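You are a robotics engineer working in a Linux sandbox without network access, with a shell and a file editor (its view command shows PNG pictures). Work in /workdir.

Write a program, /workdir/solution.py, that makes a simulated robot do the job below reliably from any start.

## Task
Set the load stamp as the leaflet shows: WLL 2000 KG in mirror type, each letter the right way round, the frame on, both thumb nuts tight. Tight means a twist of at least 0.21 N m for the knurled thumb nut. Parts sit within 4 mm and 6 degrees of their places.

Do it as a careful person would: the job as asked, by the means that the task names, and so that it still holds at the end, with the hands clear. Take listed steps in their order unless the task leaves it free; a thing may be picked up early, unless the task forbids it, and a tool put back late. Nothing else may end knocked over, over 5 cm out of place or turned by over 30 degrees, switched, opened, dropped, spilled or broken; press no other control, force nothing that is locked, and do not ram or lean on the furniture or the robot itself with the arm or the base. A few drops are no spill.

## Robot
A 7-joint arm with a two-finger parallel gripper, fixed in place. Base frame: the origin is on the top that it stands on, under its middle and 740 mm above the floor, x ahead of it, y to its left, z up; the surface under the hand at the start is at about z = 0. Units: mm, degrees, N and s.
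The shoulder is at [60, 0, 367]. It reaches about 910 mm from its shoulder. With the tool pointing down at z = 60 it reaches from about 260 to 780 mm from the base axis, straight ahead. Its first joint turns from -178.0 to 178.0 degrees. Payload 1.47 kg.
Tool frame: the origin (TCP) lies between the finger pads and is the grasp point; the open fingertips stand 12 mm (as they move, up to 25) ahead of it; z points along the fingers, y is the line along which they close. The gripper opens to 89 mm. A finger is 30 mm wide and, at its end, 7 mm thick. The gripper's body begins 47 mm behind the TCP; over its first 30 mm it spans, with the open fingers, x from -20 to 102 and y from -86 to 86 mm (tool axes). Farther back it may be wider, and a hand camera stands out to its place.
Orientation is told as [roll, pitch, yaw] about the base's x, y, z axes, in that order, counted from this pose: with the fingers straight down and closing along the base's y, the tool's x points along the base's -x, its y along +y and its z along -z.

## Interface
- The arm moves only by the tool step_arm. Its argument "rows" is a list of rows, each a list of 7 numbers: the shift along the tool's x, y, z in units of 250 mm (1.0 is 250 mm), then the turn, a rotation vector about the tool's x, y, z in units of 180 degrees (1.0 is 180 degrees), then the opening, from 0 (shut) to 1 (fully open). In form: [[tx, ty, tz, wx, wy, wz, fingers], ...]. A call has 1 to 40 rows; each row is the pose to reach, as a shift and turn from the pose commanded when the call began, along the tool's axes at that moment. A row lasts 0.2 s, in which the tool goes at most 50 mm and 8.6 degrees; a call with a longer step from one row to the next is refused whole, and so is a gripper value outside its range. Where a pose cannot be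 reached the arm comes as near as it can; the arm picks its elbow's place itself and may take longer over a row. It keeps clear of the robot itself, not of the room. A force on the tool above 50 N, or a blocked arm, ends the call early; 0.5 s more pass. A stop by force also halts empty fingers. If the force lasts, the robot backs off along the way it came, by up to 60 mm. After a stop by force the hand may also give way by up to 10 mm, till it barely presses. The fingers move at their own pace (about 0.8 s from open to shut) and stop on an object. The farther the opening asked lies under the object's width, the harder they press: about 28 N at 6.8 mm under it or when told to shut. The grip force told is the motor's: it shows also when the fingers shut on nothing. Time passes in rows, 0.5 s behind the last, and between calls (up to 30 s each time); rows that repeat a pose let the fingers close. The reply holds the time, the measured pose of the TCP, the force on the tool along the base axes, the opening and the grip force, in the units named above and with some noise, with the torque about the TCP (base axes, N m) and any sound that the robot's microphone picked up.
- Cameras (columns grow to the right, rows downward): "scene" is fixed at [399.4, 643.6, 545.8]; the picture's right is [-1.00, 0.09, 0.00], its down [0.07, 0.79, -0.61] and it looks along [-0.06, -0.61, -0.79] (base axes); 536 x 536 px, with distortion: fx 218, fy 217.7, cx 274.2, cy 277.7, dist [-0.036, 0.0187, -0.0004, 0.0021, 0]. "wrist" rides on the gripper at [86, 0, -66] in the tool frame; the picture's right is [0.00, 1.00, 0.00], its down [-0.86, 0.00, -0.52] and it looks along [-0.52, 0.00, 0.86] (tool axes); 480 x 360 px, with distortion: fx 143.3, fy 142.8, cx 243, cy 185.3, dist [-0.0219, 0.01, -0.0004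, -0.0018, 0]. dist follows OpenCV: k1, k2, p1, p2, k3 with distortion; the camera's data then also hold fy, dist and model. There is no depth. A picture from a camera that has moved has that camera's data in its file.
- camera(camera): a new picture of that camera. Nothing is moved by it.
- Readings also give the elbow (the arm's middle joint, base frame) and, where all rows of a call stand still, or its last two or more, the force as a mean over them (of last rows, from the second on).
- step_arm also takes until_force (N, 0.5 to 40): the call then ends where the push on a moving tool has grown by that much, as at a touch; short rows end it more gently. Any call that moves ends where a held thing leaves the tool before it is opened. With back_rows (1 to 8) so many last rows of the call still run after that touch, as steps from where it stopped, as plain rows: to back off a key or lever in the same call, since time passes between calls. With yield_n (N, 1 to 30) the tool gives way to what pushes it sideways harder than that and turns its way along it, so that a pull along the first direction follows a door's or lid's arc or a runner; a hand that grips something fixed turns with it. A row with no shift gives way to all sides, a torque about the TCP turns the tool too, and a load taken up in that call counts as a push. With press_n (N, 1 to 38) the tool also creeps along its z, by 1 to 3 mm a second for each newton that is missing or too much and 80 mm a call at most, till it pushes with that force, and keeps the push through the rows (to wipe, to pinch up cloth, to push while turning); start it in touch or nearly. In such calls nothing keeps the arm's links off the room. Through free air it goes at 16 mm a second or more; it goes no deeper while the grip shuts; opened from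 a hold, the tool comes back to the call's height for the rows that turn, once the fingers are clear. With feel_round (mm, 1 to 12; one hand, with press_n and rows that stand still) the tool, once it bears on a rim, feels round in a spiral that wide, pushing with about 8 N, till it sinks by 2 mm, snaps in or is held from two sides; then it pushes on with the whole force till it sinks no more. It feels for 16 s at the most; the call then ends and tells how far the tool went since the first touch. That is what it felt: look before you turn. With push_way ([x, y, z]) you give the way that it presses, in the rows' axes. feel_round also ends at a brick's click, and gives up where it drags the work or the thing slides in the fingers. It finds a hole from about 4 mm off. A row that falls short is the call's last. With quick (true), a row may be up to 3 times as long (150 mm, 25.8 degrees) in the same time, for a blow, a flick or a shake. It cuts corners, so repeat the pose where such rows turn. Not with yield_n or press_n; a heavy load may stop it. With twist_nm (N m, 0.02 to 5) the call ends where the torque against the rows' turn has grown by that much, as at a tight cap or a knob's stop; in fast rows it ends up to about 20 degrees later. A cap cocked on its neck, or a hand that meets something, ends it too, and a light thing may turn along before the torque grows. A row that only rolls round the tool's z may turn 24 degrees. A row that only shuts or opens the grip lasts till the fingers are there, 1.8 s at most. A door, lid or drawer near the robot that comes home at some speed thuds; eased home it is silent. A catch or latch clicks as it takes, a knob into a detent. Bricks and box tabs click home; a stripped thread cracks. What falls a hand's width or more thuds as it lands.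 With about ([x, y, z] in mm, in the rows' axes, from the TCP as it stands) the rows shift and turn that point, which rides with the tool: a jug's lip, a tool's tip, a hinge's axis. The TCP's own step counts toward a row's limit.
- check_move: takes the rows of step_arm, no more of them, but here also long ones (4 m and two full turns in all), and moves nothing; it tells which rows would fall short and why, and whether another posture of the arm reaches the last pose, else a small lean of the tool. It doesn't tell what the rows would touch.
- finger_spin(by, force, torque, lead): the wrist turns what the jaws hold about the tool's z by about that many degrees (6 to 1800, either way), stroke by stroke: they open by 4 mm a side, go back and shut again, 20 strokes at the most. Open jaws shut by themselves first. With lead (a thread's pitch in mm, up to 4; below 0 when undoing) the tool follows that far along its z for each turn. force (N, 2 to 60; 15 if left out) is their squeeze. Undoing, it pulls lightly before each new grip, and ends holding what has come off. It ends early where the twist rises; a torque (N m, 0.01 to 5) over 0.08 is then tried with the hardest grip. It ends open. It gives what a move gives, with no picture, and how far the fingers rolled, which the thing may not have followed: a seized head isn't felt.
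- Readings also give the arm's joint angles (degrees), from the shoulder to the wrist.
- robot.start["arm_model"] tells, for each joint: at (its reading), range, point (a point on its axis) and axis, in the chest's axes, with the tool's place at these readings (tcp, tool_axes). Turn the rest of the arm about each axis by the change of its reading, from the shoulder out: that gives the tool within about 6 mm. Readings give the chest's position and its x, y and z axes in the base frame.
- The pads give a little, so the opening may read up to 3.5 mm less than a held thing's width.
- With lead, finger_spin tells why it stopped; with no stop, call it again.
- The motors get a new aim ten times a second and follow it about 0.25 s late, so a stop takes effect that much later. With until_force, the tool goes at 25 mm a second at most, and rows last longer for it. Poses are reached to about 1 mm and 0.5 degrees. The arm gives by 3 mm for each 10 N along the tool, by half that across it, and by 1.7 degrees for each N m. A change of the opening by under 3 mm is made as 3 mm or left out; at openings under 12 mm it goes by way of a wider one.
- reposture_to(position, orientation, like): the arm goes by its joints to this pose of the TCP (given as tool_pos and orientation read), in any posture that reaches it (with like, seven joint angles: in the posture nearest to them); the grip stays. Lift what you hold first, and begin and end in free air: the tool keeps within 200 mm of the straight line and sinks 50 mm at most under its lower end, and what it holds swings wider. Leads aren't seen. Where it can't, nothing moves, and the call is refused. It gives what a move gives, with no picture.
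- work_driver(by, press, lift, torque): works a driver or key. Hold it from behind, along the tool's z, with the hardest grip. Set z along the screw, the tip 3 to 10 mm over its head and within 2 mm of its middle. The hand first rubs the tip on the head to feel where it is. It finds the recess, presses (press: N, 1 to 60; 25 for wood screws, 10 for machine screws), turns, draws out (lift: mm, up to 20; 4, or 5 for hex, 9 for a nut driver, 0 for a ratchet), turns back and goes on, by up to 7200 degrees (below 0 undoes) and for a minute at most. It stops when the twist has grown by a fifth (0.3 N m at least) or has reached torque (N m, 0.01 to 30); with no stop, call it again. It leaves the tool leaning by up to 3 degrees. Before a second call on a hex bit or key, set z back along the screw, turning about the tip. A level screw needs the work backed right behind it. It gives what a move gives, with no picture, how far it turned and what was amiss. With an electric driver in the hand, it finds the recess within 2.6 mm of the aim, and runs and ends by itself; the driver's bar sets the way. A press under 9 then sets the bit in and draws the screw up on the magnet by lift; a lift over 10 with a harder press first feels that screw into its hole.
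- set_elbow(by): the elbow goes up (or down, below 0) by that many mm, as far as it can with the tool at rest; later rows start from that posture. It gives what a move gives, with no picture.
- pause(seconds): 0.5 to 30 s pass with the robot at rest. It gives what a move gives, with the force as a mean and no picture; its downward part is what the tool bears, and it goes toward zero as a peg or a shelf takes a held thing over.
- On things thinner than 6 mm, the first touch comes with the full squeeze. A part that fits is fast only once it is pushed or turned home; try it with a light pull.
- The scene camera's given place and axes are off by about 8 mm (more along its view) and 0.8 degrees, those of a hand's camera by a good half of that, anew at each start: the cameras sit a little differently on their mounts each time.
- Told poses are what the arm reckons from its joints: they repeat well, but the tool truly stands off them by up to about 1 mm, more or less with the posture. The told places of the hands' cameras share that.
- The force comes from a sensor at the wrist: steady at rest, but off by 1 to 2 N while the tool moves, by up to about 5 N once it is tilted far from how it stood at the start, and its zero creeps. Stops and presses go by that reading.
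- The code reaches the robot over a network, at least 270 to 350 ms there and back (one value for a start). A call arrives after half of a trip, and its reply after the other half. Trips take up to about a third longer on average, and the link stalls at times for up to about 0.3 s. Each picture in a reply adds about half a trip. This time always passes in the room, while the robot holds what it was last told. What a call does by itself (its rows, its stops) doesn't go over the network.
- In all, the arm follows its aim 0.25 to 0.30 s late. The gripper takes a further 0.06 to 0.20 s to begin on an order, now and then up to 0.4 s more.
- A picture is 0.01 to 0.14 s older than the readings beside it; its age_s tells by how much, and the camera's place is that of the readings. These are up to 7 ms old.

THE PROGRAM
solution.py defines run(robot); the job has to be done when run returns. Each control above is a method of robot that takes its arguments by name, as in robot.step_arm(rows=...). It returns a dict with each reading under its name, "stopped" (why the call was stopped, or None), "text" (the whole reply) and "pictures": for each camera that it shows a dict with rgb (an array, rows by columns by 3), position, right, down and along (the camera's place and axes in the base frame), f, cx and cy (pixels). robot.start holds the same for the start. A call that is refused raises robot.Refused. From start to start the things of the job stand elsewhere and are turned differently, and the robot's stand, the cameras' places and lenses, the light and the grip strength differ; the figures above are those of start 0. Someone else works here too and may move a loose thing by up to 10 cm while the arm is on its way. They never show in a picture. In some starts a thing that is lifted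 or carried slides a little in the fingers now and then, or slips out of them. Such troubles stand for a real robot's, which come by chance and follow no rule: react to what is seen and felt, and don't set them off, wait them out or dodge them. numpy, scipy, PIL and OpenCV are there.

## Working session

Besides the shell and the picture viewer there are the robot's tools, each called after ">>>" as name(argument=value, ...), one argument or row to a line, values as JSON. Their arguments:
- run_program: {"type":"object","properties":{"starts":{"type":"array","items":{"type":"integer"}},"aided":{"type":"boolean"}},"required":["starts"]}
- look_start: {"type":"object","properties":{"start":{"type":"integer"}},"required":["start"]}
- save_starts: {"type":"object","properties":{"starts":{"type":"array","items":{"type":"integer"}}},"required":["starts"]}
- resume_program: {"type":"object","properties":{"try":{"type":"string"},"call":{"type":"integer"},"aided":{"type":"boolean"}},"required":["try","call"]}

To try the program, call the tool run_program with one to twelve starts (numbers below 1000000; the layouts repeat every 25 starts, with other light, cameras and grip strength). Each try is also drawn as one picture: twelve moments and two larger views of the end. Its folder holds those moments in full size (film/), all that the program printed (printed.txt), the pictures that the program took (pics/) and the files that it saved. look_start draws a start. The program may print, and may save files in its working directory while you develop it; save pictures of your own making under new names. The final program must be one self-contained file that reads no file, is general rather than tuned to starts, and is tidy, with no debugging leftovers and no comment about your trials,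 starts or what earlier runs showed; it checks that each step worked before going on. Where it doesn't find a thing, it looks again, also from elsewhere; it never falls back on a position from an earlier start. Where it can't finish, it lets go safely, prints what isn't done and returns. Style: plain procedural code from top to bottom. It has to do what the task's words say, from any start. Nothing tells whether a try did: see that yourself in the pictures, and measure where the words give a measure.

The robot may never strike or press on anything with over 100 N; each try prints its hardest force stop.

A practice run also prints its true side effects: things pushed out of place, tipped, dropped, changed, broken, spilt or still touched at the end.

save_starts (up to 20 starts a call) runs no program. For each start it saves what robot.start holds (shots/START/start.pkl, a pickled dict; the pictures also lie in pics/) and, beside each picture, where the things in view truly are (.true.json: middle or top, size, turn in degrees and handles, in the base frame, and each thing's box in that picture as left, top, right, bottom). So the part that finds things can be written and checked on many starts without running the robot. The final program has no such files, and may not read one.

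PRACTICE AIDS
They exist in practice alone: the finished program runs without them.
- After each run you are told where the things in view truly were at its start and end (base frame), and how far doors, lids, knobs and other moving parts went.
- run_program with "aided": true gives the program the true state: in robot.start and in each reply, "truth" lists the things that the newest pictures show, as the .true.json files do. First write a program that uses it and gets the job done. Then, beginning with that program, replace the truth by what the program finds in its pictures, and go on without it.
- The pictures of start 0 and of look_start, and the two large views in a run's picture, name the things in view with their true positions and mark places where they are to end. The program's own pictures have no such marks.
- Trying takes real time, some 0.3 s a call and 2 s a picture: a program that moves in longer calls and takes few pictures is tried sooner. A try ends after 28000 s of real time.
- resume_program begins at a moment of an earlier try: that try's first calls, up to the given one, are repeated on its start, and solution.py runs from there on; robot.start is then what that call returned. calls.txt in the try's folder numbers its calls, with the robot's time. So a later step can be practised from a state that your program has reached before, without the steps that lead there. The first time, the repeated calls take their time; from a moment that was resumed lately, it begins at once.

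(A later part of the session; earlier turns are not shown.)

View /tmp/a750.png

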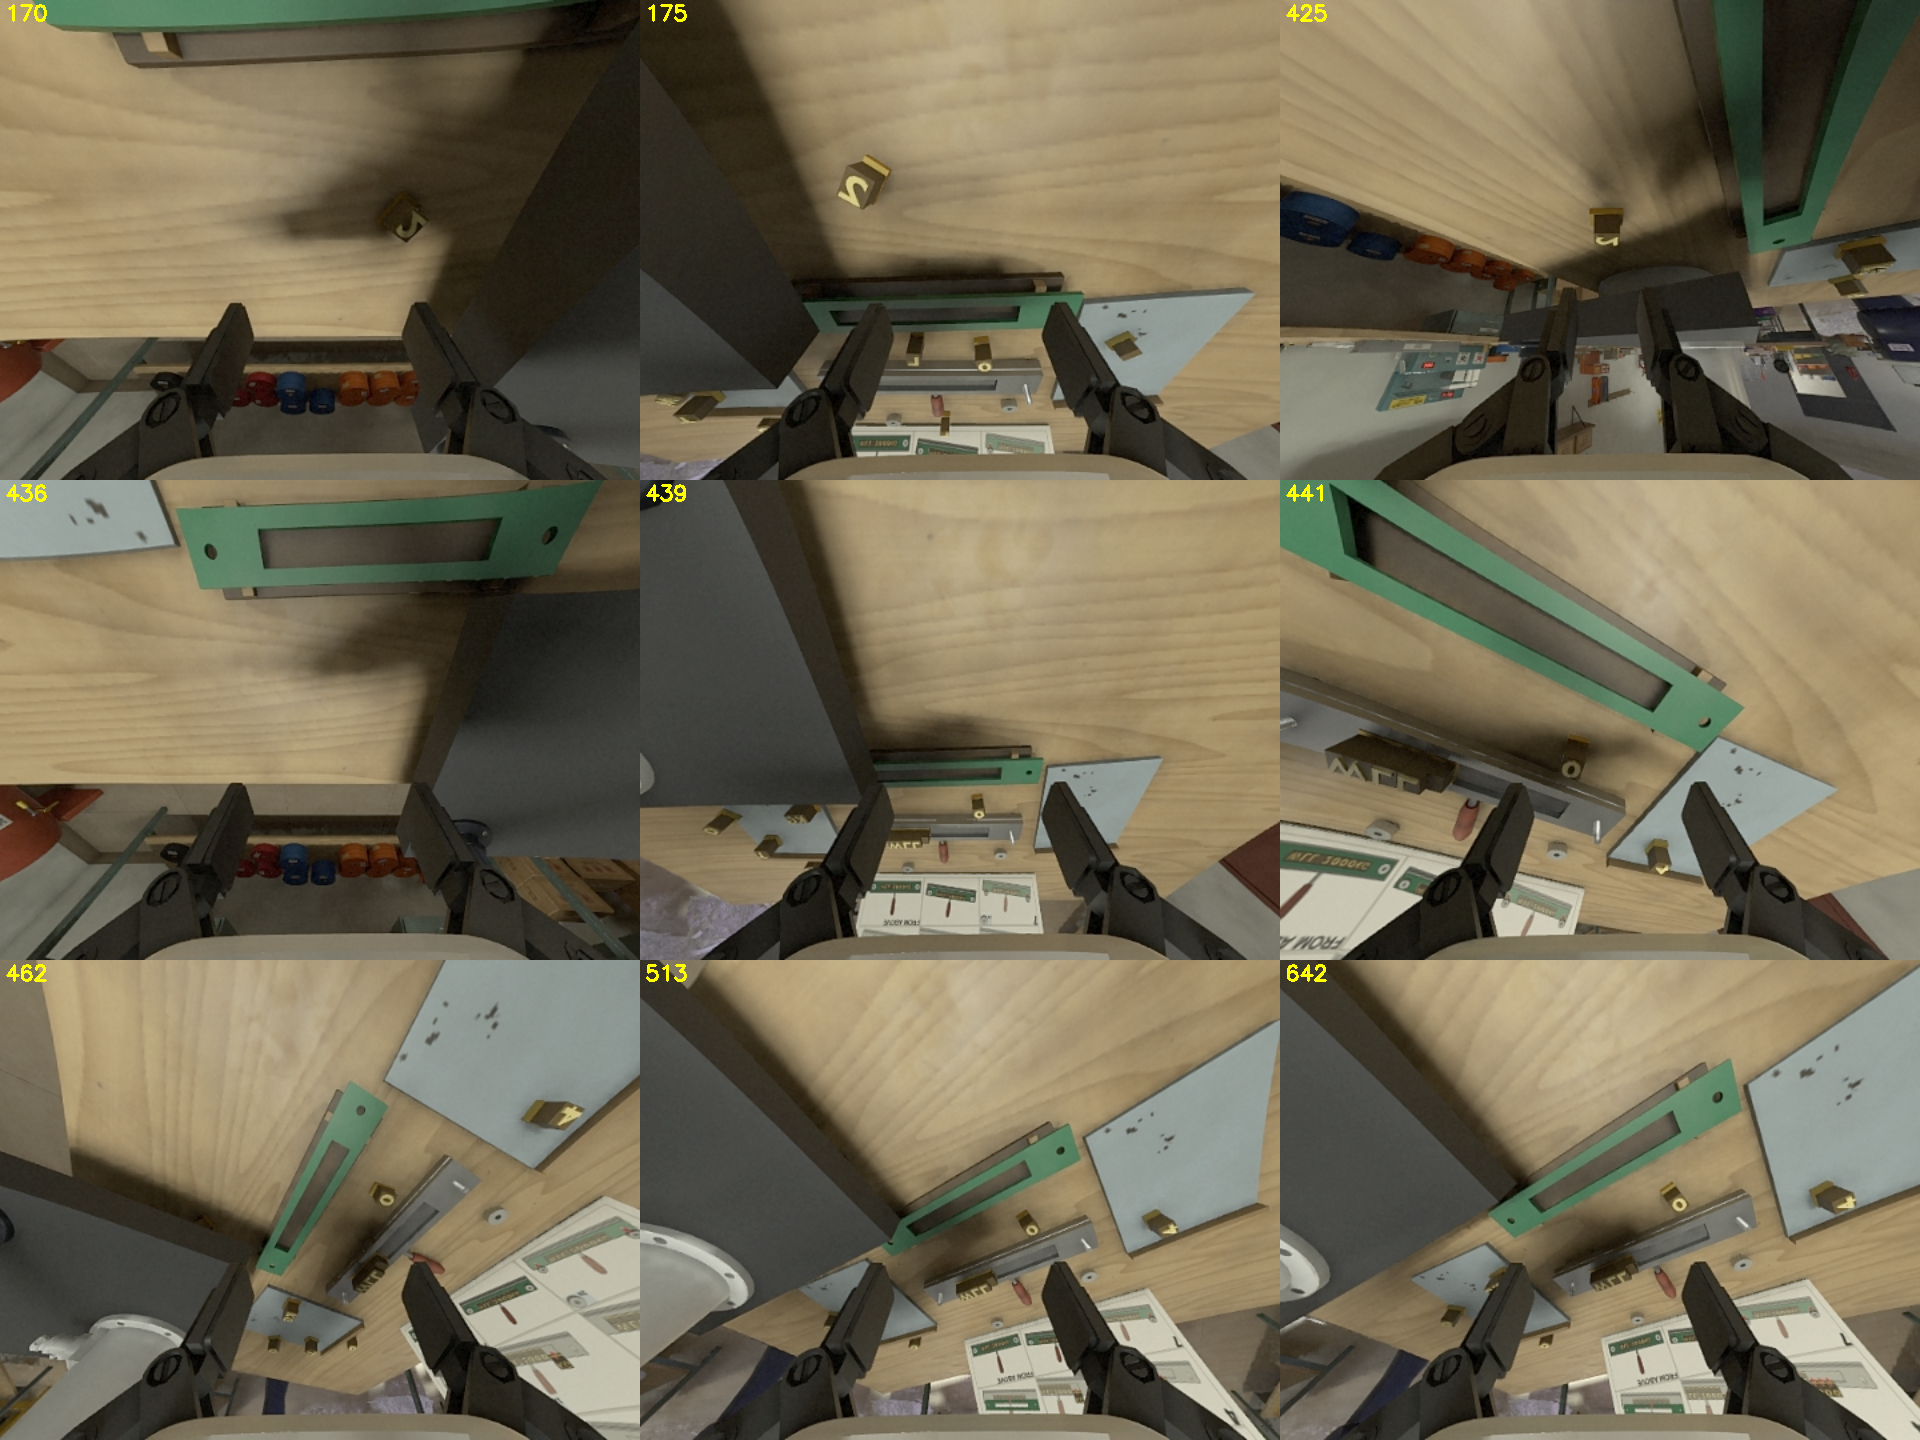

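```bash
cd /workdir && cat src/30_look.py src/70_survey.py src/75_hands.py
```

```text
# ---------------------------------------------------------------- taking pictures

def view_of(shot):
    """A picture with its lens and the camera's pose as the robot tells it."""
    told = shift(shot["position"])
    told[:3, :3] = Rotation.from_matrix(np.transpose([shot["right"], shot["down"], shot["along"]])).as_matrix()
    lens = np.array([shot["f"], shot["fy"], shot["cx"], shot["cy"], *shot["dist"]])
    return SimpleNamespace(told=told, lens=lens, rgb=np.asarray(shot["rgb"], np.float32))


def eye_of(view):
    return at(view.told @ world.mount)


def project(view, points):
    """The pixels of the points, and which of them lie in the picture and clear of the hand."""
    camera = view.told @ world.mount
    x, y, z = np.moveaxis((points - at(camera)) @ camera[:3, :3], -1, 0)
    fx, fy, cx, cy, k1, k2, p1, p2, k3 = view.lens
    x, y = x / np.maximum(z, 1), y / np.maximum(z, 1)
    r = np.minimum(x * x + y * y, 6)
    bend = 1 + r * (k1 + r * (k2 + r * k3))
    u = cx + fx * (x * bend + 2 * p1 * x * y + p2 * (r + 2 * x * x))
    v = cy + fy * (y * bend + 2 * p2 * x * y + p1 * (r + 2 * y * y))
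    seen = (z > 1) & (u > 3) & (u < view.rgb.shape[1] - 4) & (v > 3)
    return np.stack([u, v], -1), seen & ((y < 0.07) | ((y < 0.45) & (abs(x) < view.gap)))


def sample(image, pixels):
    grid = np.float32(pixels).reshape(-1, pixels.shape[-2], 2)
    values = cv2.remap(image, grid, None, cv2.INTER_LINEAR, borderMode=cv2.BORDER_REPLICATE)
    return values.reshape(pixels.shape[:-1] + image.shape[2:])


def snap():
    view = view_of(arm.robot.camera(camera="wrist")["pictures"]["wrist"])
    view.gap = (arm.reply["opening"] / 2 - 3) / 135
    return view


def look(point, eye, yaws=range(0, 360, 30)):
    """A list with a picture of the point from the eye, or from as near to it as the hand can get, if it can."""
    point, eye, others = np.array(point, float), np.array(eye, float), obstacles([arm.held])
    if hidden(point, eye, tall_boxes()):
        return []
    across = unit(np.cross(eye - arm.points[0], Z))
    poses, costs = [], []
    for far, lean, yaw in itertools.product((1, 1.25, 1.6), (0, 20, 40, -20), yaws):
        camera = turn(across, lean) @ turn(Z, yaw) @ DOWN @ world.lens_in_hand
        camera[:3, 3] = point + far * (eye - point)
        x, y, z = apply(inv(camera), [point])[0]
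        if abs(x) < 1.1 * z and -0.95 * z < y < -0.1 * z:
            poses.append(camera @ inv(world.lens_in_hand))
            costs.append(6 * (far - 1) + abs(lean) / 30 + (x / z) ** 2 + 4 * (y / z + 0.5) ** 2)
    poses, costs = np.reshape(poses, (-1, 4, 4)), np.array(costs)
    clear = clearance(moved(poses, load_boxes()), others) > 10
    joints, awkward = postures(poses[clear], others)
    costs = costs[clear] + awkward + length(joints - arm.joints) / 150
    for best in np.argsort(costs)[:3]:
        if costs[best] < np.inf and try_travel(poses[clear][best], joints[best]):
            return [snap()]
    return []


def look_down(place, spots, height, **how):
    """Pictures from a height above the table, straight down on spots that are given in the place's frame."""
    points = apply(place, [(x, y, 0) for x, y in spots])
    return [view for point in points for view in look(point, [*point[:2], height], **how)]


def look_round(point):
    """Close pictures of a point from three sides, which are others each time."""
    world.rounds += 1
    outward = np.degrees(np.arctan2(*(point - arm.points[0])[1::-1])) + 20 * (world.rounds % 3 - 1)
    parts, views = obstacles(known(*LARGE), -9), []
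    for angle, out, up in ((60, 60, 115), (180, 60, 115), (300, 60, 115), (135, 115, 130), (225, 115, 130),
                           (0, 60, 115), (90, 100, 150), (270, 100, 150), (180, 140, 160), (0, 120, 150), (0, 0, 130)):
        eye = point + at(turn(Z, outward + angle) @ shift(out, 0, up))
        if len(views) < 3 and not hidden(point, eye, parts):
            views += look(point, eye)
    return views

# ---------------------------------------------------------------- taking stock

def find_holder_and_frame():
    """Looks from high above, first where the hand starts and then farther round, till both are seen."""
    around = shift(arm.points[0, :2], 0)
    around = around @ turn(Z, np.degrees(np.arctan2(*(at(arm.pose) - at(around))[1::-1])))
    views = []
    for angles in ((-40, 0, 40), (80, 120), (-80, -120)):
        for k, angle in enumerate(angles):
            views += look_down(around @ turn(Z, angle), [(330, 0), (560, 0)][::(-1) ** k], 430)
        middle = np.mean([eye_of(view) for view in views], 0) * [1, 1, 0]
        _, rgb, seen = mosaic(views, middle, 400, 8)
        tints = chroma(rgb)[seen]
        world.wood = np.median(tints[tints[:, 1] < np.median(tints[:, 1]) + 0.05], 0)
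        holder, holder_share = match_patches("holder", views, middle, 100 + 70 * len(views), HOLDER_TOP)
        frame, frame_share = match_patches("frame", views, at(holder), 400, REST_TOP + FRAME_THICK, range(0, 180, 3))
        if holder_share > 0.5 and frame_share > 0.35:
            world.holder = {"kind": "holder", "pose": holder}
            world.frame = {"kind": "frame", "pose": shift(0, 0, REST_TOP) @ frame}
            world.things += [world.holder, world.frame]
            return views
    raise Trouble("the holder and the frame are not to be seen")


def find_leaflet_and_boards(views):
    """Finds the leaflet beyond the holder's handle and a board beyond each of its ends."""
    holder = world.holder["pose"]
    yaw, beyond = round(yaw_of(holder)), at(holder @ shift(0, 300, 0))
    for spots in ([(-200, 90), (200, 90)], [(300, 0), (0, 150), (-300, 0)]):
        views = views + look_down(holder, spots, 390)
        leaflet, share = match_patches("leaflet", views, beyond, 160, 0, range(yaw - 30, yaw + 31, 2))
        if share > 0.5:
            break
    else:
        raise Trouble("the leaflet is not to be seen")
    world.things.append({"kind": "leaflet", "pose": leaflet})
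    for end in apply(holder, [(-300, 0, 0), (300, 0, 0)]):
        board, share = match_patches("board", views, end, 160, BOARD_TOP, range(yaw - 45, yaw + 46, 2))
        world.things += [{"kind": "board", "pose": board}] * bool(share > 0.45)


def sweep(offset=0):
    """Pictures of the whole working area."""
    spots = [(x, y) for k, x in enumerate((-370, -125, 125, 370)) for y in (-190, -20, 150)[::(-1) ** k]]
    return look_down(world.holder["pose"] @ shift(offset, -offset, 0), spots, 250)


def calibrate():
    """Measures the holder, the frame and the boards, and with them how the camera sits on the hand."""
    views, pair = [], [world.holder, world.frame]
    for thing, x, height, yaw in ((1, 70, 170, 90), (1, -70, 170, 270), (1, 0, 220, 180),
                                  (0, 0, 220, 0), (0, -70, 170, 90), (0, 70, 170, 270)):
        yaws = yaw_of(world.holder["pose"]) + yaw + np.array([-30, 0, 30])
        views += look_down(pair[thing]["pose"], [(x, 0)], height, yaws=yaws)
    fit_edges(pair, views, (14, 10, 6, 4, 2), with_mount=True)
    views += sweep()
    if fit_edges(pair, views, (2, 1.5), with_mount=True) < 300:
        raise Trouble("the edges of the holder and the frame do not agree between the pictures")
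    fit_edges(known("board"), views, (8, 4, 2))
    fit_edges(known("leaflet"), views, (14, 10, 6, 4))
    world.things.append({"kind": "rest", "pose": shift(0, 0, -REST_TOP) @ world.frame["pose"]})
    return views


def middle_of(thing):
    return apply(thing["pose"], [(0, 0, top_of(thing["kind"]) / 2)])[0]


def is_free(point, without, margin):
    """Whether a point lies clear of the known things, but for those of the given kinds."""
    return clearance((shift(point)[None], np.ones((1, 3))), obstacles(known(*without), -9))[0] > margin


def same(one, other):
    """Whether two findings are of one thing in one pose."""
    between = inv(one["pose"]) @ other["pose"]
    turned = lean_of(between) if one["kind"] in SYMMETRIC else length(rotvec(between))
    return one["kind"] == other["kind"] and length(middle_of(one) - middle_of(other)) < 3 and turned < 10


def inspect(sort, point, expected=None):
    """Looks closely at a spot; the block or nut that is there, if any, becomes known."""
    point = np.array([*point[:2], ground_at(point) + 12])
    views = look_round(point)
    if not views:
        return None
    part = read_part(views, point, KINDS[sort])
    if length((middle_of(part) - point)[:2]) > 9:
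        part = best_first([part, read_part(views, middle_of(part), KINDS[sort])])[0]
    on_rim = 60 < lean_of(part["pose"]) < 120 and middle_of(part)[2] < 25
    least = {"blank": 20, "nut": 22 if on_rim else 36}.get(part["kind"], 65)
    least *= 0.6 if expected and same(part, expected) else 0.8 if world.attempt > 1 else 1
    if part["score"] < least or not is_free(middle_of(part), LARGE, 2):
        return None
    world.things.append(part)
    return part


def loose(kind):
    """The known parts of a kind that are not in their place yet; a block that doesn't stand may be of any kind."""
    standing = [part for part in known(kind) if not part.get("set") and lean_of(part["pose"]) < 45]
    others = [part for part in known(*KINDS[sort_of(kind)]) if lean_of(part["pose"]) > 6]
    return best_first(standing) or sorted(others, key=lambda part: part["kind"] != kind)


def lacking(kind):
    """Whether no loose part of the kind is known, or one of its sort has gone missing."""
    return not loose(kind) or len(known(*KINDS[sort_of(kind)])) < world.count[sort_of(kind)]


def take_stock(views, middle, half, wanted, height=14):
    """Inspects the clear spots in the views that nothing explains, and faint ones till a wanted kind is found."""
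    spots = likely_spots(views, np.array([*middle[:2], height]), half)
    clear = [spot for spot in spots if spot[0] > 0.3 and is_free(spot[2], ["board"], 1)]
    faint = [spot for spot in spots if spot[1] == sort_of(wanted)
             and not any(spot is other for other in clear) and is_free(spot[2], LARGE, 6)]
    faint = sorted(faint, key=lambda spot: length(spot[2] - middle) / half / 6 - spot[0])[:8]
    while clear or (faint and lacking(wanted)):
        clear.sort(key=lambda spot: length(spot[2] - at(arm.pose)))
        _, sort, point = (clear or faint).pop(0)
        if is_free([*point[:2], ground_at(point) + 8], LARGE, 3):
            inspect(sort, point)


def search(kind):
    """Looks for a part that is lacking: round the place where something was lost, then everywhere, then afresh."""
    if lacking(kind):
        grip(WIDE)
        near = [(-70, -70), (70, -70), (70, 70), (-70, 70)]
        take_stock(look_down(shift(world.last_seen[:2], 0), near, 230), world.last_seen, 200, kind)
    if lacking(kind):
        take_stock(sweep(), at(world.holder["pose"]), 600, kind)
    if not loose(kind):
        measure_holder()
        world.things = [thing for thing in world.things if thing.get("set") or thing["kind"] not in (*WIDTH, "nut")]
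        take_stock(sweep(60), at(world.holder["pose"]), 600, kind, 22)
    world.count[sort_of(kind)] = len(known(*KINDS[sort_of(kind)]))
    if not loose(kind):
        raise Trouble(f"no {kind} is to be found")


def survey():
    """Finds everything on the table."""
    world.mount, world.rounds, world.unseen = np.eye(4), 0, 275
    world.things, world.line, world.used, world.count = [], [], [], {"block": len(LINE + SPARES), "nut": 2}
    move(shift(0, 0, max(0, 340 - at(arm.pose)[2])) @ arm.aim)
    find_leaflet_and_boards(find_holder_and_frame())
    world.unseen, world.last_seen = BOARD_TOP + FACE + 2.5, at(world.holder["pose"])
    take_stock(calibrate(), world.last_seen, 600, "blank")
    feet = [apply(thing["pose"], [(x, y, 0) for x in (-85, 85) for y in (-120, 120)]) for thing in known("board")]
    feet += [at(thing["pose"]) for thing in world.things] + [np.zeros(3)]
    world.table = cv2.convexHull(np.float32(np.vstack(feet)[:, :2]))

# ---------------------------------------------------------------- picking up and putting down

def is_there(thing):
    """Whether a new picture shows the thing where it is believed to be."""
    view, pose = snap(), thing["pose"]
    if thing is world.frame:
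        agreeing = fit_edges([thing], [view], (4, 2, 1.5), (5, 5, 0, 0, 0, 3))
        return agreeing > 50 and length(at(thing["pose"]) - at(pose)) < 3
    shifts, clues = np.array(list(itertools.product(range(-8, 9), repeat=2))), [clue_maps(view, middle_of(thing))]
    scores, turned = agreement(thing["kind"], np.array([pose, pose @ turn(Z, 180)]), clues, shifts)
    near = length(shifts) < 3.5
    return (scores.max() > np.clip(25, 0.3 * thing["score"], 0.6 * thing["score"]) and near[scores.argmax()]
            and (scores.max() > turned[near].max() or thing["kind"] in SYMMETRIC or lean_of(pose) > 45))


def look_again(thing):
    """Replaces what is believed of a thing by what close pictures show in its place, if anything."""
    forget(thing)
    grip(WIDE)
    return find_frame() if thing is world.frame else inspect(sort_of(thing["kind"]), middle_of(thing), thing)


def confirm(thing):
    """Makes sure of a thing that is in doubt."""
    believed, found = dict(thing), look_again(thing)
    if not (found and same(found, believed)):
        raise Trouble(f"the {thing['kind']} is not where it was")
    forget(found)
    world.things.append(thing)


def pick_up(thing, grasp, leeway=2.4):
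    """Takes and lifts a thing, if it is still there and is as wide in the fingers as it should be."""
    for look_first in (True, False):
        above, behind, goal = way_in(thing["pose"] @ grasp["hold"])
        grip(grasp["opening"])
        travel(above, grasp["joints"])
        if not look_first or is_there(thing):
            break
        confirm(thing)
    above, behind, goal = way_in(thing["pose"] @ grasp["hold"])
    move(behind, until_force=8)
    if touch(goal, 6, 3, pace=5) > 3 or grip(0) < 9 or abs(arm.reply["opening"] - grasp["width"]) > leeway:
        grip(grasp["opening"])
        move(behind, above)
        forget(thing)
        arm.failed.append(grasp["joints"])
        raise Trouble(f"the fingers did not close on the {thing['kind']}")
    arm.held, arm.hold, arm.width = thing, grasp["hold"], arm.reply["opening"]
    move(*(way_up(thing, thing["pose"]) @ arm.hold), pace=20, spin=5)


def height_over(place):
    return at(arm.held["pose"])[2] - at(place)[2]


def lower_onto(place, expected=8):
    """Lowers the held thing till it bears; tells how high over the place that is."""
    move(shift(0, 0, 20) @ place @ arm.hold, until_force=6)
    touch(shift(0, 0, -8) @ place @ arm.hold, 3, 8 + expected)
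    return height_over(place)


def feel_into(place, near, force, spiral):
    """Feels the held thing into its place if it bears higher than near; tells whether it is then that far down."""
    height = height_over(place)
    for _ in range(2):
        if height > near:
            move(arm.aim, rest=10, press_n=force, feel_round=spiral, push_way=(-arm.aim[2, :3]).tolist())
            height = height_over(place)
            swing_to(arm.pose, arm.joints)
    return abs(height) <= near


def release(place):
    arm.held["pose"], arm.held = place, None
    grip(arm.width + 12)


def put_down(place, joints):
    """Carries the held thing to a place, lets it go there and looks how it lies."""
    thing, way = arm.held, way_up(arm.held, place)[::-1] @ arm.hold
    travel(way[0], joints)
    move(*way)
    lower_onto(place)
    release(place)
    world.used.append(at(place))
    move(*way_in(arm.aim)[1::-1])
    look_again(thing)


def either_way_round(place):
    """The place for the held frame, either end first, that the arm reaches more easily, and the posture for it."""
    places = np.array([place, place @ turn(Z, 180)])
    best, joints = easiest(places @ arm.hold)
    return places[best], joints


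def rise(height):
    """Lifts the hand by up to this much, as far as there is room above it."""
    poses = np.array([shift(0, 0, up) @ arm.aim for up in np.linspace(0, np.clip(height, 0, 70), 8)])
    room = clearance(moved(poses, load_boxes()), tall_boxes(), 8.0)
    touch(poses[np.cumprod(room >= room[0]).sum() - 1], 20, 3, pace=10)


def set_down_here():
    """Lowers the held thing till it bears, and lets it go."""
    thing = arm.held
    move(shift(0, 0, -at(thing["pose"])[2]) @ arm.aim, pace=10, until_force=4)
    release(thing["pose"])
    forget(thing)
    rise(70)


def put_aside():
    """Puts the held thing down as it is: the frame on its rest, anything else on a bare part of the table."""
    thing, grasp = arm.held, {"hold": arm.hold, "width": arm.width, "joints": arm.joints}
    if thing is world.frame:
        return put_down(*either_way_round(known("rest")[0]["pose"] @ shift(0, 0, REST_TOP)))
    plan = place_for(thing, grasp, nearest_lie(thing), free_spots(thing))
    return put_down(*plan[1:]) if plan else set_down_here()


def let_go():
    """Frees the hand after a trouble: what it still holds is put down safely, and is to be looked for anew."""
    note(arm.robot.pause(seconds=0.5), True)
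    thing, arm.held = arm.held, None
    if thing:
        forget(thing)
    if thing and arm.reply["opening"] > 6 and grip(0) > 6:
        arm.held, arm.width = thing, arm.reply["opening"]
        rise(90 - at(thing["pose"])[2])
        put_aside()
    rise(120 - at(arm.pose)[2])


def drag(thing):
    """Draws a thing that cannot be grasped towards open room, with the shut fingertips pressed on its top."""
    way, hand, joints = plan_drag(thing)
    grip(0)
    travel(way_in(hand)[0], joints)
    move(way_in(hand)[1], shift(0, 0, 6) @ hand, until_force=6)
    touch(shift(0, 0, -FACE) @ hand, 4, np.inf)
    move(*[arm.aim] * 5, shift(way) @ arm.aim, pace=2.5, press_n=4)
    swing_to(arm.pose, arm.joints)
    move(*way_in(arm.aim)[1::-1])
    thing["pose"] = shift(way) @ thing["pose"]
    look_again(thing)


def shift_part(part):
    """Brings a part, or else one that is in its way, to a free spot, standing if that can be done at once."""
    near = [other for other in known(*LINE, "nut") if length(at(other["pose"]) - at(part["pose"])) < 80]
    for thing in [part] + [other for other in near if other is not part and not other.get("set")]:
        plan = plan_shift(thing)
        if plan:
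            pick_up(thing, plan[0], 20)
            put_down(*plan[1:])
            return True
    return False


def take_part(kind, grasp_for):
    """Picks up a standing part of the kind; one that lies, leans or stands badly is shifted first."""
    for _ in range(8):
        search(kind)
        options = [(part, lean_of(part["pose"]) < 4 and grasp_for(part)) for part in loose(kind)]
        part, grasp = min(options, key=lambda option: option[1]["cost"] if option[1] else np.inf)
        if (grasp and grasp["cost"] < 9) or not any(shift_part(other) for other, _ in options):
            if grasp:
                pick_up(part, grasp)
                return part
            drag(part)
    raise Trouble(f"the fingers cannot get at the {kind}")
```

```bash
cd /workdir && cat src/50_small.py src/60_plan.py
```

```text
# ---------------------------------------------------------------- finding blocks and nuts

PATCH, PATCH_CELL = 75, 0.75


def goldness(rgb):
    """How far each pixel has the colour of a block's foot or letter, from 0 to 1."""
    smooth = cv2.GaussianBlur(rgb, (0, 0), 0.9)
    tint, light = chroma(smooth) - world.wood, smooth[..., 0] / np.median(rgb[:rgb.shape[0] // 2, :, 0])
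    yellow = tint @ [1, -0.38]
    around = cv2.medianBlur(np.uint8(1000 * np.clip(yellow, 0.012, 0.06)), 61) / 1000
    gold = np.clip((yellow - around - 0.028) / 0.05, 0, 1) * np.clip(1.5 - tint[..., 1] / 0.1, 0, 1)
    return np.float32(gold * np.clip(3 * light - 0.6, 0, 1))


def darkness(rgb):
    green = cv2.GaussianBlur(rgb[..., 1], (0, 0), 0.9)
    return np.float32(np.clip(2.5 * np.log((cv2.medianBlur(np.uint8(green), 51) + 4.0) / (green + 4)) - 0.5, 0, 1))


def edge_maps(rgb, cell):
    """For eight directions, how clearly an edge runs that way at each cell, from -1 to 1."""
    logs = np.log(rgb + 10)
    along_y, along_x = np.gradient(logs - 0.6 * logs.mean(2, keepdims=True), cell, axis=(0, 1))
    slopes = np.array([length(along_y * np.cos(a) - along_x * np.sin(a)) for a in np.arange(8) * np.pi / 8])
    slopes = slopes / (slopes.max(0) + 0.025)
    return slopes - np.roll(slopes, 4, 0)


def roundness(edges, radius):
    """How clearly a circle with a radius of so many cells runs round each cell."""
    steps = [np.int32(np.round([-radius * np.cos(a), radius * np.sin(a)])) for a in np.arange(16) * np.pi / 8]
    return np.mean([np.roll(edges[k % 8], step, (0, 1)) for k, step in enumerate(steps)], 0)


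def block_cues(view):
    """The gold and the dark in a picture that no known block explains."""
    mask = np.ones(view.rgb.shape[:2], np.float32)
    for block in known(*WIDTH):
        pixels, seen = project(view, apply(block["pose"], corners(block["kind"])))
        if seen.any():
            cv2.fillConvexPoly(mask, cv2.convexHull(np.int32(pixels.round())), 0)
    return np.dstack([goldness(view.rgb), darkness(view.rgb)]) * cv2.erode(mask, None)[..., None]


def likely_spots(views, middle, half, cell=2):
    """Places round a point, at about its height, that may hold a part: (strength, 'block' or 'nut', point)."""
    points, maps, seen = mosaic(views, middle, half, cell, block_cues)
    gold, dark = np.moveaxis(cv2.GaussianBlur(maps * seen[..., None], (0, 0), 8 / cell), -1, 0)
    edges = edge_maps(mosaic(views, middle, half, cell)[1], cell)
    nut = 0.8 * roundness(edges, NUT_WIDTH / 2 / cell) + 0.4 * roundness(edges, STUD_WIDTH / 2 / cell) - gold - 0.2
    block = np.minimum(gold * 4, 1) * np.minimum(0.3 + dark * 4, 1) + gold / 2
    spots = []
    for sort, strength, mass in (("block", block, gold * (dark + gold)), ("nut", nut, nut.clip(0) ** 4)):
        peaks = (strength == cv2.dilate(np.float64(strength), np.ones((11, 11)))) & (strength > 0.1) & seen
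        for value, point in zip(strength[peaks], points[peaks]):
            for _ in range(3):
                near = length(points - point) < 22
                point = np.average(points[near], 0, mass[near] + 1e-9)
            spots.append((float(value), sort, point))
    return sorted(spots, key=lambda spot: -spot[0])


@functools.lru_cache(None)
def gold_faces(kind):
    """Points on a block's foot and letter, and their normals times the area that each stands for."""
    if kind == "nut":
        return np.zeros((2, 0, 3))
    half, points, normals = np.array([WIDTH[kind], FLANGE, FLANGE_TOP]) / 2, [], []
    for axis, sign in itertools.product(range(3), (-1, 1)):
        counts = np.where(np.arange(3) == axis, 1, np.round(half / 2.2)).astype(int)
        ticks = [[sign] if k == axis else (np.arange(n) + 0.5) / n * 2 - 1 for k, n in enumerate(counts)]
        face = [half * p + half * Z for p in itertools.product(*ticks)]
        points += face
        normals += [np.eye(3)[axis] * sign * 4 * half.prod() / half[axis] / len(face)] * len(face)
    for x, y in itertools.product(np.arange(-15, 15.1, 2.0), np.arange(-8, 8.1, 2.0)):
        if sum(cv2.pointPolygonTest(np.float32(ring), (x, y), False) > 0 for ring in GLYPHS.get(kind, [])) % 2:
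            points.append((x, y, FACE))
            normals.append(4 * Z)
    return np.array(points), np.array(normals)


def clue_maps(view, middle):
    """The view laid flat round a point, as a stack of maps: edges in eight directions, then gold."""
    _, maps, seen = mosaic([view], middle, PATCH, PATCH_CELL, lambda view: np.dstack([view.rgb, goldness(view.rgb)]))
    edges = edge_maps(cv2.GaussianBlur(maps[..., :3], (0, 0), 1.1), PATCH_CELL)
    stack = np.concatenate([edges - 0.2, 0.45 * (maps[None, ..., 3] - 0.3)])
    return np.float32(stack * cv2.erode(np.uint8(seen), np.ones((7, 7)))), eye_of(view), middle


def agreement(kind, poses, clues, shifts=np.zeros((1, 2))):
    """How well a part agrees with the views at each of the poses, moved by each of the level shifts."""
    (edges, ways), (faces, normals) = outline(kind), gold_faces(kind)
    model, total = np.vstack([edges, faces]), np.zeros((len(poses), len(shifts)))
    points = apply(poses, model)
    for stack, eye, middle in clues:
        own_eyes, size = apply(inv(poses), [eye]), stack.shape[1]
        scale = (eye[2] - middle[2]) / (eye[2] - points[..., 2:])
        flats = eye[:2] + (points[..., :2] - eye[:2]) * scale
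        ends = apply(poses, edges + ways)
        ends = eye[:2] + (ends[..., :2] - eye[:2]) * (eye[2] - middle[2]) / (eye[2] - ends[..., 2:])
        runs = ends - flats[:, :len(edges)]
        layers = np.round(np.arctan2(runs[..., 1], runs[..., 0]) / np.pi * 8) % 8
        layers = np.hstack([layers, np.full((len(poses), len(faces)), 8)])
        weights = np.hstack([length(runs), (unit(own_eyes - faces) * normals).sum(2)])
        which, k = np.nonzero((weights > 0.3) & ~hidden(np.broadcast_to(model, points.shape), own_eyes, solid(kind)))
        cells = np.clip((flats[which, k] - middle[:2] + PATCH) / PATCH_CELL, 0, size - 1)
        cells[:, 1] += layers[which, k] * size
        pixels = np.float32(cells[:, None]) + np.float32(scale[which, k, None] / PATCH_CELL) * np.float32(shifts)
        values = sample(stack.reshape(-1, size), pixels)
        total += np.float32((which == np.arange(len(poses))[:, None]) * weights[which, k]) @ values
    return total / len(clues)


def ground_at(point):
    """The height of the large thing, or the table, on which something at this point would rest."""
    ground = 0
    for thing in known("board", "holder", "rest", "frame"):
        poses, halves = moved(thing["pose"], shape(thing["kind"]))
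        under = (abs(apply(inv(poses), [point])[:, 0]) < halves)[:, :2].all(1) & (halves[:, :2].max(1) > 10)
        pocket = thing is world.holder and (abs(apply(inv(thing["pose"]), [point])[0, :2]) < (POCKET_END, 9)).all()
        ground = max([ground, POCKET_FLOOR] if pocket else [ground, *(at(poses)[:, 2] + halves[:, 2])[under]])
    return ground


def corners(kind):
    poses, halves = solid(kind)
    return apply(poses, halves[:, None] * list(itertools.product((-1, 1), repeat=3))).reshape(-1, 3)


def rested(kind, attitude, point, ground):
    """A part in this attitude with its middle over the point and its lowest corner on the ground."""
    middle = apply(attitude, [(0, 0, top_of(kind) / 2)])[0]
    return shift(point[:2] - middle[:2], ground - apply(attitude, corners(kind))[:, 2].min()) @ attitude


def lies(kind):
    """The attitudes in which a part rests on a level top: on its foot, its side, its front and its head."""
    if kind == "nut":
        return [np.eye(4), turn(Y, 90), turn(X, 180)]
    slant = np.degrees(np.arctan2((FLANGE - BODY) / 2, min(top_of(kind), BODY_TOP) - FLANGE_TOP))
    return [np.eye(4), turn(Y, 90), turn(X, 90 + slant), turn(X, 180)]


def attitudes(kind, point, leans):
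    """The ways in which a part can rest near the point, either level or leaning on a step: (attitude, ground)."""
    near, wide = ({ground_at(point + far * way) for way in (0, X, -X, Y, -Y)} for far in (14, 32))
    if not leans:
        return list(itertools.product(lies(kind), near))
    tilts = [turn(turn(Z, way)[:3, 0], 22) for way in range(0, 360, 45)] + [turn(X, 45), turn(Y, 45)]
    return [(tilt @ lie, ground) for tilt in tilts for lie in lies(kind) for ground in near if ground < max(wide)]


def best_first(parts):
    return sorted(parts, key=lambda part: -part["score"])


def guesses(kinds, point, leans, clues):
    """Rough poses of parts near the point, the likeliest first."""
    ticks, found = np.arange(-14, 15, 2), []
    shifts = np.array([s for s in itertools.product(ticks, ticks) if length(s) < 15.5])
    posts = np.array([shift(point + [*s, 0]) for s in shifts])[:, None], np.ones((1, 3))
    room = clearance(posts, obstacles(known(*LARGE), -9))
    shifts = shifts[room >= min(3, room.max())]
    for kind in kinds:
        for attitude, ground in attitudes(kind, point, leans):
            pose = rested(kind, attitude, np.zeros(2), ground)
            poses = np.array([flat(*point[:2], yaw) for yaw in range(0, 360, 10)]) @ pose
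            scores = agreement(kind, poses, clues, shifts)
            best, moved_by = np.unravel_index(scores.argmax(), scores.shape)
            found.append({"kind": kind, "pose": shift(shifts[moved_by], 0) @ poses[best], "score": scores.max()})
    return best_first(found)


def refined(starts, leans, views, clues):
    """The parts fitted to their edges, either way round, the best first; one inside a known part counts less."""
    parts = [dict(start, pose=start["pose"] @ turn(Z, half_turn)) for start in starts
             for half_turn in ([0] if start["kind"] in SYMMETRIC else [0, 180])]
    for part in parts:
        fit_edges([part], views, (3, 2, 1.5) if leans else (3, 1.5), (5, 5, 3 * leans, 8 * leans, 8 * leans, 8))
        room = clearance(moved(part["pose"], solid(part["kind"])), obstacles(known(*LARGE), -50))[0]
        weight = np.interp(room, (-6, -2), (0.5, 1)) * (0.93 if leans else 1)
        part["score"] = agreement(part["kind"], part["pose"][None], clues)[0, 0] * weight
    return best_first(parts)


def is_leaning(part):
    return min(abs(lean_of(part["pose"]) - lean_of(lie)) for lie in lies(part["kind"])) > 6


def read_part(views, point, kinds):
    """The part that the views show near the point, with its kind, its pose and how well it agrees."""
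    clues = [clue_maps(view, point) for view in views]
    level = refined(guesses(kinds, point, False, clues)[:8], False, views, clues)
    leaning = refined(level[:1] + guesses(kinds, point, True, clues)[:10], True, views, clues)
    return best_first([*level, *filter(is_leaning, leaning)])[0]

# ---------------------------------------------------------------- planning grasps

def way_in(goal):
    """The poses by which the open hand comes to a grasp: above it, behind it, at it."""
    behind = goal @ shift(0, 0, -30)
    return np.array([shift(0, 0, 45) @ behind, behind, goal])


def way_up(thing, pose):
    """The poses through which a thing is lifted. The frame is levelled, and drawn out from under the robot's stand."""
    if thing is not world.frame:
        return shift(0, 0, 60) @ pose[None]
    low = flat(*at(pose)[:2], yaw_of(pose), max(52, at(pose)[2] + 25))
    outs = np.array([shift(far * turn(Z, way)[:3, 0]) @ low for far in range(0, 151, 15) for way in range(0, 360, 30)])
    below, above = (moved(poses, shape("frame")) for poses in (outs, shift(0, 0, 30) @ outs))
    out = outs[np.argmax(clearance(below, tall_boxes(), 10.0) + clearance(above, tall_boxes(), 25.0))]
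    return np.array([shift(0, 0, 20) @ pose, low, out, shift(0, 0, 30) @ out])


def hand_room(goals, width, opening, others):
    """How far the hand keeps from the other boxes on its way to each grasp, while it shuts and as it lifts."""
    wide, shut = joined(fingers(opening), palm(opening)), joined(fingers(width), palm(width))
    stages = [*[(pose, wide) for pose in way_in(goals)], (goals @ shift(0, 0, -14), wide), (goals, shut),
              (shift(0, 0, 25) @ goals, shut), (shift(0, 0, 60) @ goals, shut)]
    room = np.full(len(goals), 12.0)
    for poses, boxes in stages:
        left = room > 0
        room[left] = np.minimum(room[left], clearance(moved(poses[left], boxes), others, 12.0))
    return room


def reach_for(goals, others, penalty=np.inf):
    """For each grasp, the arm's posture there and its awkwardness, with a penalty if the way in seems out of reach."""
    joints, costs = postures(goals, others)
    for poses in (*way_in(goals)[:2], shift(0, 0, 60) @ goals) if len(goals) else ():
        near, good = solve_joints(poses, joints, 12)
        swing = abs(near - joints).max(1)
        costs = costs + np.where(good & (arm_room(near, others) > 8), (swing / 50) ** 2, penalty)
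    return joints, costs


def easiest(goals, costs=0):
    """Which of the tool poses the arm reaches most easily from where it is, and in what posture."""
    joints, awkward = reach_for(goals, obstacles([arm.held], 0), 10)
    costs = costs + awkward + abs(joints - arm.joints).max(1) / 200
    if costs.min() == np.inf:
        raise Trouble("a place is out of reach")
    return costs.argmin(), joints[costs.argmin()]


def best_grasps(thing, holds, width, costs, groups, sink=0.0):
    """The best clear grasp of each group of holds, as dicts, the best first. The fingers may go lower by sink."""
    others, goals = moved(shift(0, 0, -sink), obstacles([thing], 0)), thing["pose"] @ holds
    openings = np.array([width + 15, width + 9])
    rooms = np.array([hand_room(goals, width, opening, others) for opening in openings])
    totals = costs + np.where(rooms > 1.5, 2 / rooms.clip(1.5, 6), np.inf) + [[0], [0.25]]
    costs, openings = totals.min(0), openings[totals.argmin(0)]
    order = np.argsort(costs)[:np.isfinite(costs).sum()]
    order = order[np.unique(groups[order], return_index=True)[1]]
    joints, awkward = reach_for(goals[order], others)
    grasps = [{"hold": holds[k], "width": width, "opening": openings[k], "joints": posture, "cost": costs[k] + extra}
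              for k, posture, extra in zip(order, joints, awkward) if extra < np.inf]
    return sorted(grasps, key=lambda grasp: grasp["cost"])


def hold_from_above(side, low, tilt, width):
    """A hold across a thing's y, tilted about that line, with the lowest corner of the fingers at the height low."""
    corner = FINGER_WIDTH / 2 * np.sin(np.radians(abs(tilt)))
    return shift(side, 0, low + corner) @ turn(Y, tilt) @ shift(0, 0, tip(width)) @ DOWN


def setting_grasp(block, place):
    """A grasp across a standing block's body from which it can be set down at the place, or None."""
    options = list(itertools.product((0, 180), (-8, -4, 0, 4), (11, 14)))
    holds = np.array([shift(side, 0, low + tip(BODY)) @ turn(Z, flip) @ DOWN for flip, side, low in options])
    costs = reach_for(place @ holds, obstacles([block], 0))[1] + [abs(side) / 10 + low / 10 for _, side, low in options]
    return next(iter(best_grasps(block, holds, BODY, costs, np.array(options)[:, 0])), None)


def nut_grasp(nut):
    """A grasp from above across the head of a nut that stands on its hub, or None."""
    options = list(itertools.product(range(0, 360, 20), (0, -20, 20), (0, -4, 4), (2.5, 6)))
    holds = np.array([turn(Z, yaw) @ hold_from_above(side, low, tilt, NUT_WIDTH) for yaw, tilt, side, low in options])
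    costs = np.array([abs(tilt) / 10 + abs(side) / 4 + low / 5 for _, tilt, side, low in options])
    return next(iter(best_grasps(nut, holds, NUT_WIDTH, costs, np.arange(len(holds)) // 6)), None)


@functools.lru_cache(None)
def any_holds(kind, where, spin=0):
    """All holds across one pair of a part's faces: the holds, their width, their weakness and their groups."""
    w, top = WIDTH.get(kind, NUT_WIDTH) / 2, top_of(kind)
    closing, along_y, width, low, high = {
        "sides": (X, turn(Z, 90), 2 * w, (0, -11, 0), (0, 11, top - 1)),
        "body": (Y, np.eye(4), BODY, (-w, 0, FLANGE_TOP), (w, 0, top - 1)),
        "ends": (Z, turn(X, 90), top, (2 - w, -9, top / 2), (w - 2, 9, top / 2)),
        "flange": (Y, np.eye(4), FLANGE, (-w, 0, 0), (w, 0, FLANGE_TOP)),
        "knurl": (Y, np.eye(4), NUT_WIDTH, (-2, 0, HUB_HEIGHT + 0.5), (2, 0, top))}[where]
    face = np.array(list(itertools.product(*[np.arange(a, b + 0.1, 2) for a, b in zip(low, high)])))
    turns = np.array([shift(np.add(low, high) / 2) @ turn(closing, angle) @ along_y @ turn(Z, flip)
                      for angle in range(0, 360, 10) for flip in (0, 180)])
    sides = range(-12, 13, 2) if kind == "nut" else range(-16, 17, 4)
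    depths = (0, 1, 2.5, 5, 8) if kind == "nut" else (-8, -6, -4, -2, 1, 4, 7, 10)
    slides = np.array([shift(side, 0, deep - tip(width)) for side in sides for deep in depths])
    holds, groups = (turns[:, None] @ slides).reshape(-1, 4, 4), np.repeat(np.arange(len(turns)), len(slides))
    x, _, z = np.moveaxis(apply(inv(holds), face), -1, 0)
    area = 4.0 * ((abs(x) < 14) & (z < tip(width) - 1) & (z > tip(width) - 34)).sum(1)
    good = area >= min(32, 1.6 * len(face))
    if where == "body":
        good &= clearance(moved(holds, fingers(width)), tuple(boxes[1:] for boxes in shape(kind))) > 2.5
    return turn(Z, spin) @ holds[good], width, 130 / area[good] + 0.5 * (where == "ends"), groups[good]


def askew(block, holds, width, weakness, groups, angle):
    """The same holds, turned about the upright: the fingers then take the block by two edges or turn it square."""
    middle, radians = shift(0, 0, top_of(block["kind"]) / 2), np.radians(abs(angle))
    return (middle @ turn(block["pose"][2, :3], angle) @ inv(middle) @ holds,
            width * np.cos(radians) + FLANGE * np.sin(radians), weakness + radians, groups)


def free_spots(thing):
    """Bare places on the table within easy reach, the roomiest first, well apart and not just used."""
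    ticks = np.arange(-640, 641, 20)
    points = np.array([(x, y, 0) for x, y in itertools.product(ticks + arm.points[0, 0], ticks)
                       if cv2.pointPolygonTest(world.table, (float(x), float(y)), False) > 0])
    far = length(points[:, :2] - arm.points[0, :2])
    posts = np.array([shift(point[:2], 20) for point in points])[:, None], np.array([[1, 1, 19]])
    room = clearance(posts, obstacles([thing], -500), 90.0)
    merit = room - abs(far - 460) / 4 - length(points - at(world.holder["pose"])) / 15
    merit -= sum(100 * (length(points - used) < 70) for used in world.used[-3:])
    spots = []
    for k in np.argsort(-merit):
        if room[k] > 35 and len(spots) < 6 and all(length(points[k] - spot) > 80 for spot in spots):
            spots.append(points[k])
    return spots


def let_go_at(kind, lie, spot):
    """How low a part must come over the table. A nut may have a little way left when the fingers meet the table."""
    return rested(kind, lie, spot, 5 if kind == "nut" else 0)


def righting_costs(part, lie, places, others):
    """For each place of a lying part, how hard it is to come at its top from the side, so as to stand it up."""
    slantwise = hold_from_above(top_of(part["kind"]) / 2, 2, lean_of(lie) - 40, BODY)
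    hands = np.reshape([flat(*at(place)[:2], yaw_of(place @ turn(Y, -90))) @ slantwise for place in places], (-1, 4, 4))
    return np.where(hand_room(hands, BODY, BODY + 15, others) > 1, reach_for(hands, others)[1].clip(0, 9), 9)


def place_for(thing, grasp, lie, spots):
    """Where the thing can be put down in this attitude from this grasp: (cost, pose, posture), or None."""
    others, hold, turned = obstacles([thing], 0), grasp["hold"], [turn(Z, yaw) @ lie for yaw in range(0, 360, 30)]
    places = np.reshape([let_go_at(thing["kind"], attitude, spot) for spot in spots for attitude in turned], (-1, 4, 4))
    clear = np.flatnonzero(hand_room(places @ hold, grasp["width"], grasp["width"] + 12, others) > 1.5)
    joints, awkward = reach_for(places[clear] @ hold, others)
    costs = 0.15 * (clear // len(turned)) + awkward + abs(joints[:, 6] - grasp["joints"][6]) / 300
    if 45 < lean_of(lie) < 135:
        costs += righting_costs(thing, lie, places[clear], others)
    return (costs.min(), places[clear][costs.argmin()], joints[costs.argmin()]) if np.isfinite(costs).any() else None


def spun(kind, poses):
    """The poses, and those that differ from them only by a turn that leaves the part's shape as it is."""
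    return [pose @ turn(Z, spin) for pose in poses for spin in range(0, 360, 20 if kind == "nut" else 180)]


def nearest_lie(part):
    """The way of resting on a level top that is nearest to the part's attitude."""
    choices = spun(part["kind"], lies(part["kind"]))
    return max(choices, key=lambda lie: lie[2, :3] @ part["pose"][2, :3] - 1e-6 * length(rotvec(lie)))


def grasps_towards(part, lie, sink, holds, width, weakness, groups):
    """The grasps among the holds that also keep the hand off the table once the part is in the given attitude."""
    ends = let_go_at(part["kind"], lie, Z) @ holds
    good = (lean_of(part["pose"] @ holds, -Z) < 76) & (lean_of(ends, -Z) < 81) & (abs(ends[:, 2, 1]) < 0.2)
    good[good] = clearance(moved(ends[good], joined(fingers(width), palm(width + 12))), shape("table")) > 1.5
    return best_grasps(part, holds[good], width, (weakness + (lean_of(ends, -Z) / 50) ** 2)[good], groups[good], sink)


def plan_shift(part):
    """A grasp and a place that bring a part nearer to standing free: (grasp, pose, posture), or None."""
    kind, spots = part["kind"], free_spots(part)
    if kind == "nut":  # it settles by itself from 20 degrees off its hub and from 10 degrees off its rim
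        square = [any_holds(kind, "knurl", spin) for spin in range(0, 180, 20)]
        slope, upright, halfway = 0.2, spun(kind, [turn(Y, 20)]), spun(kind, [turn(Y, 100)])
    else:
        square = [any_holds(kind, where) for where in ("sides", "body", "ends", "flange")]
        slope, upright, halfway = 0.5, [np.eye(4)], spun(kind, lies(kind)[1:3])
    square = [holds for holds in square if abs((part["pose"] @ holds[0][0])[2, 1]) < slope]
    skew = [askew(part, *holds, angle) for holds in square for angle in (-45, -40, -30, -20, 20, 30, 40, 45)]
    as_it_is = [nearest_lie(part)]
    stages = [(halfway if lean_of(part["pose"]) > 130 else upright, square, 0),
              (as_it_is, square, 0), (as_it_is, square, 2), (as_it_is, skew, 0)]
    for targets, choices, sink in stages:
        options = [(grasp, lie) for lie in targets for holds in choices
                   for grasp in grasps_towards(part, lie, sink, *holds)]
        plans = []
        for grasp, lie in sorted(options, key=lambda option: option[0]["cost"]):
            place = place_for(part, grasp, lie, spots)
            plans += [(grasp["cost"] + place[0], grasp, *place[1:])] if place else []
            if len(plans) == 3:
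                break
        if plans:
            return min(plans, key=lambda plan: plan[0])[1:]
    return None


def plan_drag(thing):
    """The way along which a thing is best dragged, the pose of the shut hand on its top, and the posture for that."""
    others, boxes = obstacles([thing], 0), moved(thing["pose"], shape(thing["kind"]))
    bottoms, tops = heights(boxes)
    walls = tuple(part[heights(others)[1] > bottoms.min() + 8] for part in others)
    top, outward = shift(middle_of(thing)[:2], tops.max()), (middle_of(thing) - arm.points[0]) * [1, 1, 0]
    across = unit(np.cross(outward, Z))

    def merit(way):
        room = clearance(moved(np.array([shift(part * way) for part in (0.2, 0.6, 1)]), boxes), walls)
        return room.sum() - abs(length(outward + way) - 460) / 4

    for way in sorted((45 * turn(Z, angle)[:3, 0] for angle in range(0, 360, 15)), key=merit)[:-5:-1]:
        options = list(itertools.product((0, 0.1, 0.2, 0.3), (0, 25, -25, 45, -45), range(0, 360, 30)))
        hands = np.array([shift(ahead * way) @ top @ turn(across, lean) @ flat(0, 0, yaw, tip(0)) @ DOWN
                          for ahead, lean, yaw in options])
        room = np.minimum(hand_room(hands, 0, 0, others), hand_room(shift(way) @ hands, 0, 0, others))
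        costs = 4 / room.clip(0.5) + [10 * ahead + abs(lean) / 10 for ahead, lean, _ in options]
        if (room > 0).any():
            best, joints = easiest(hands[room > 0], costs[room > 0])
            return way, hands[room > 0][best], joints
    raise Trouble(f"the fingers cannot get at the {thing['kind']}")
```

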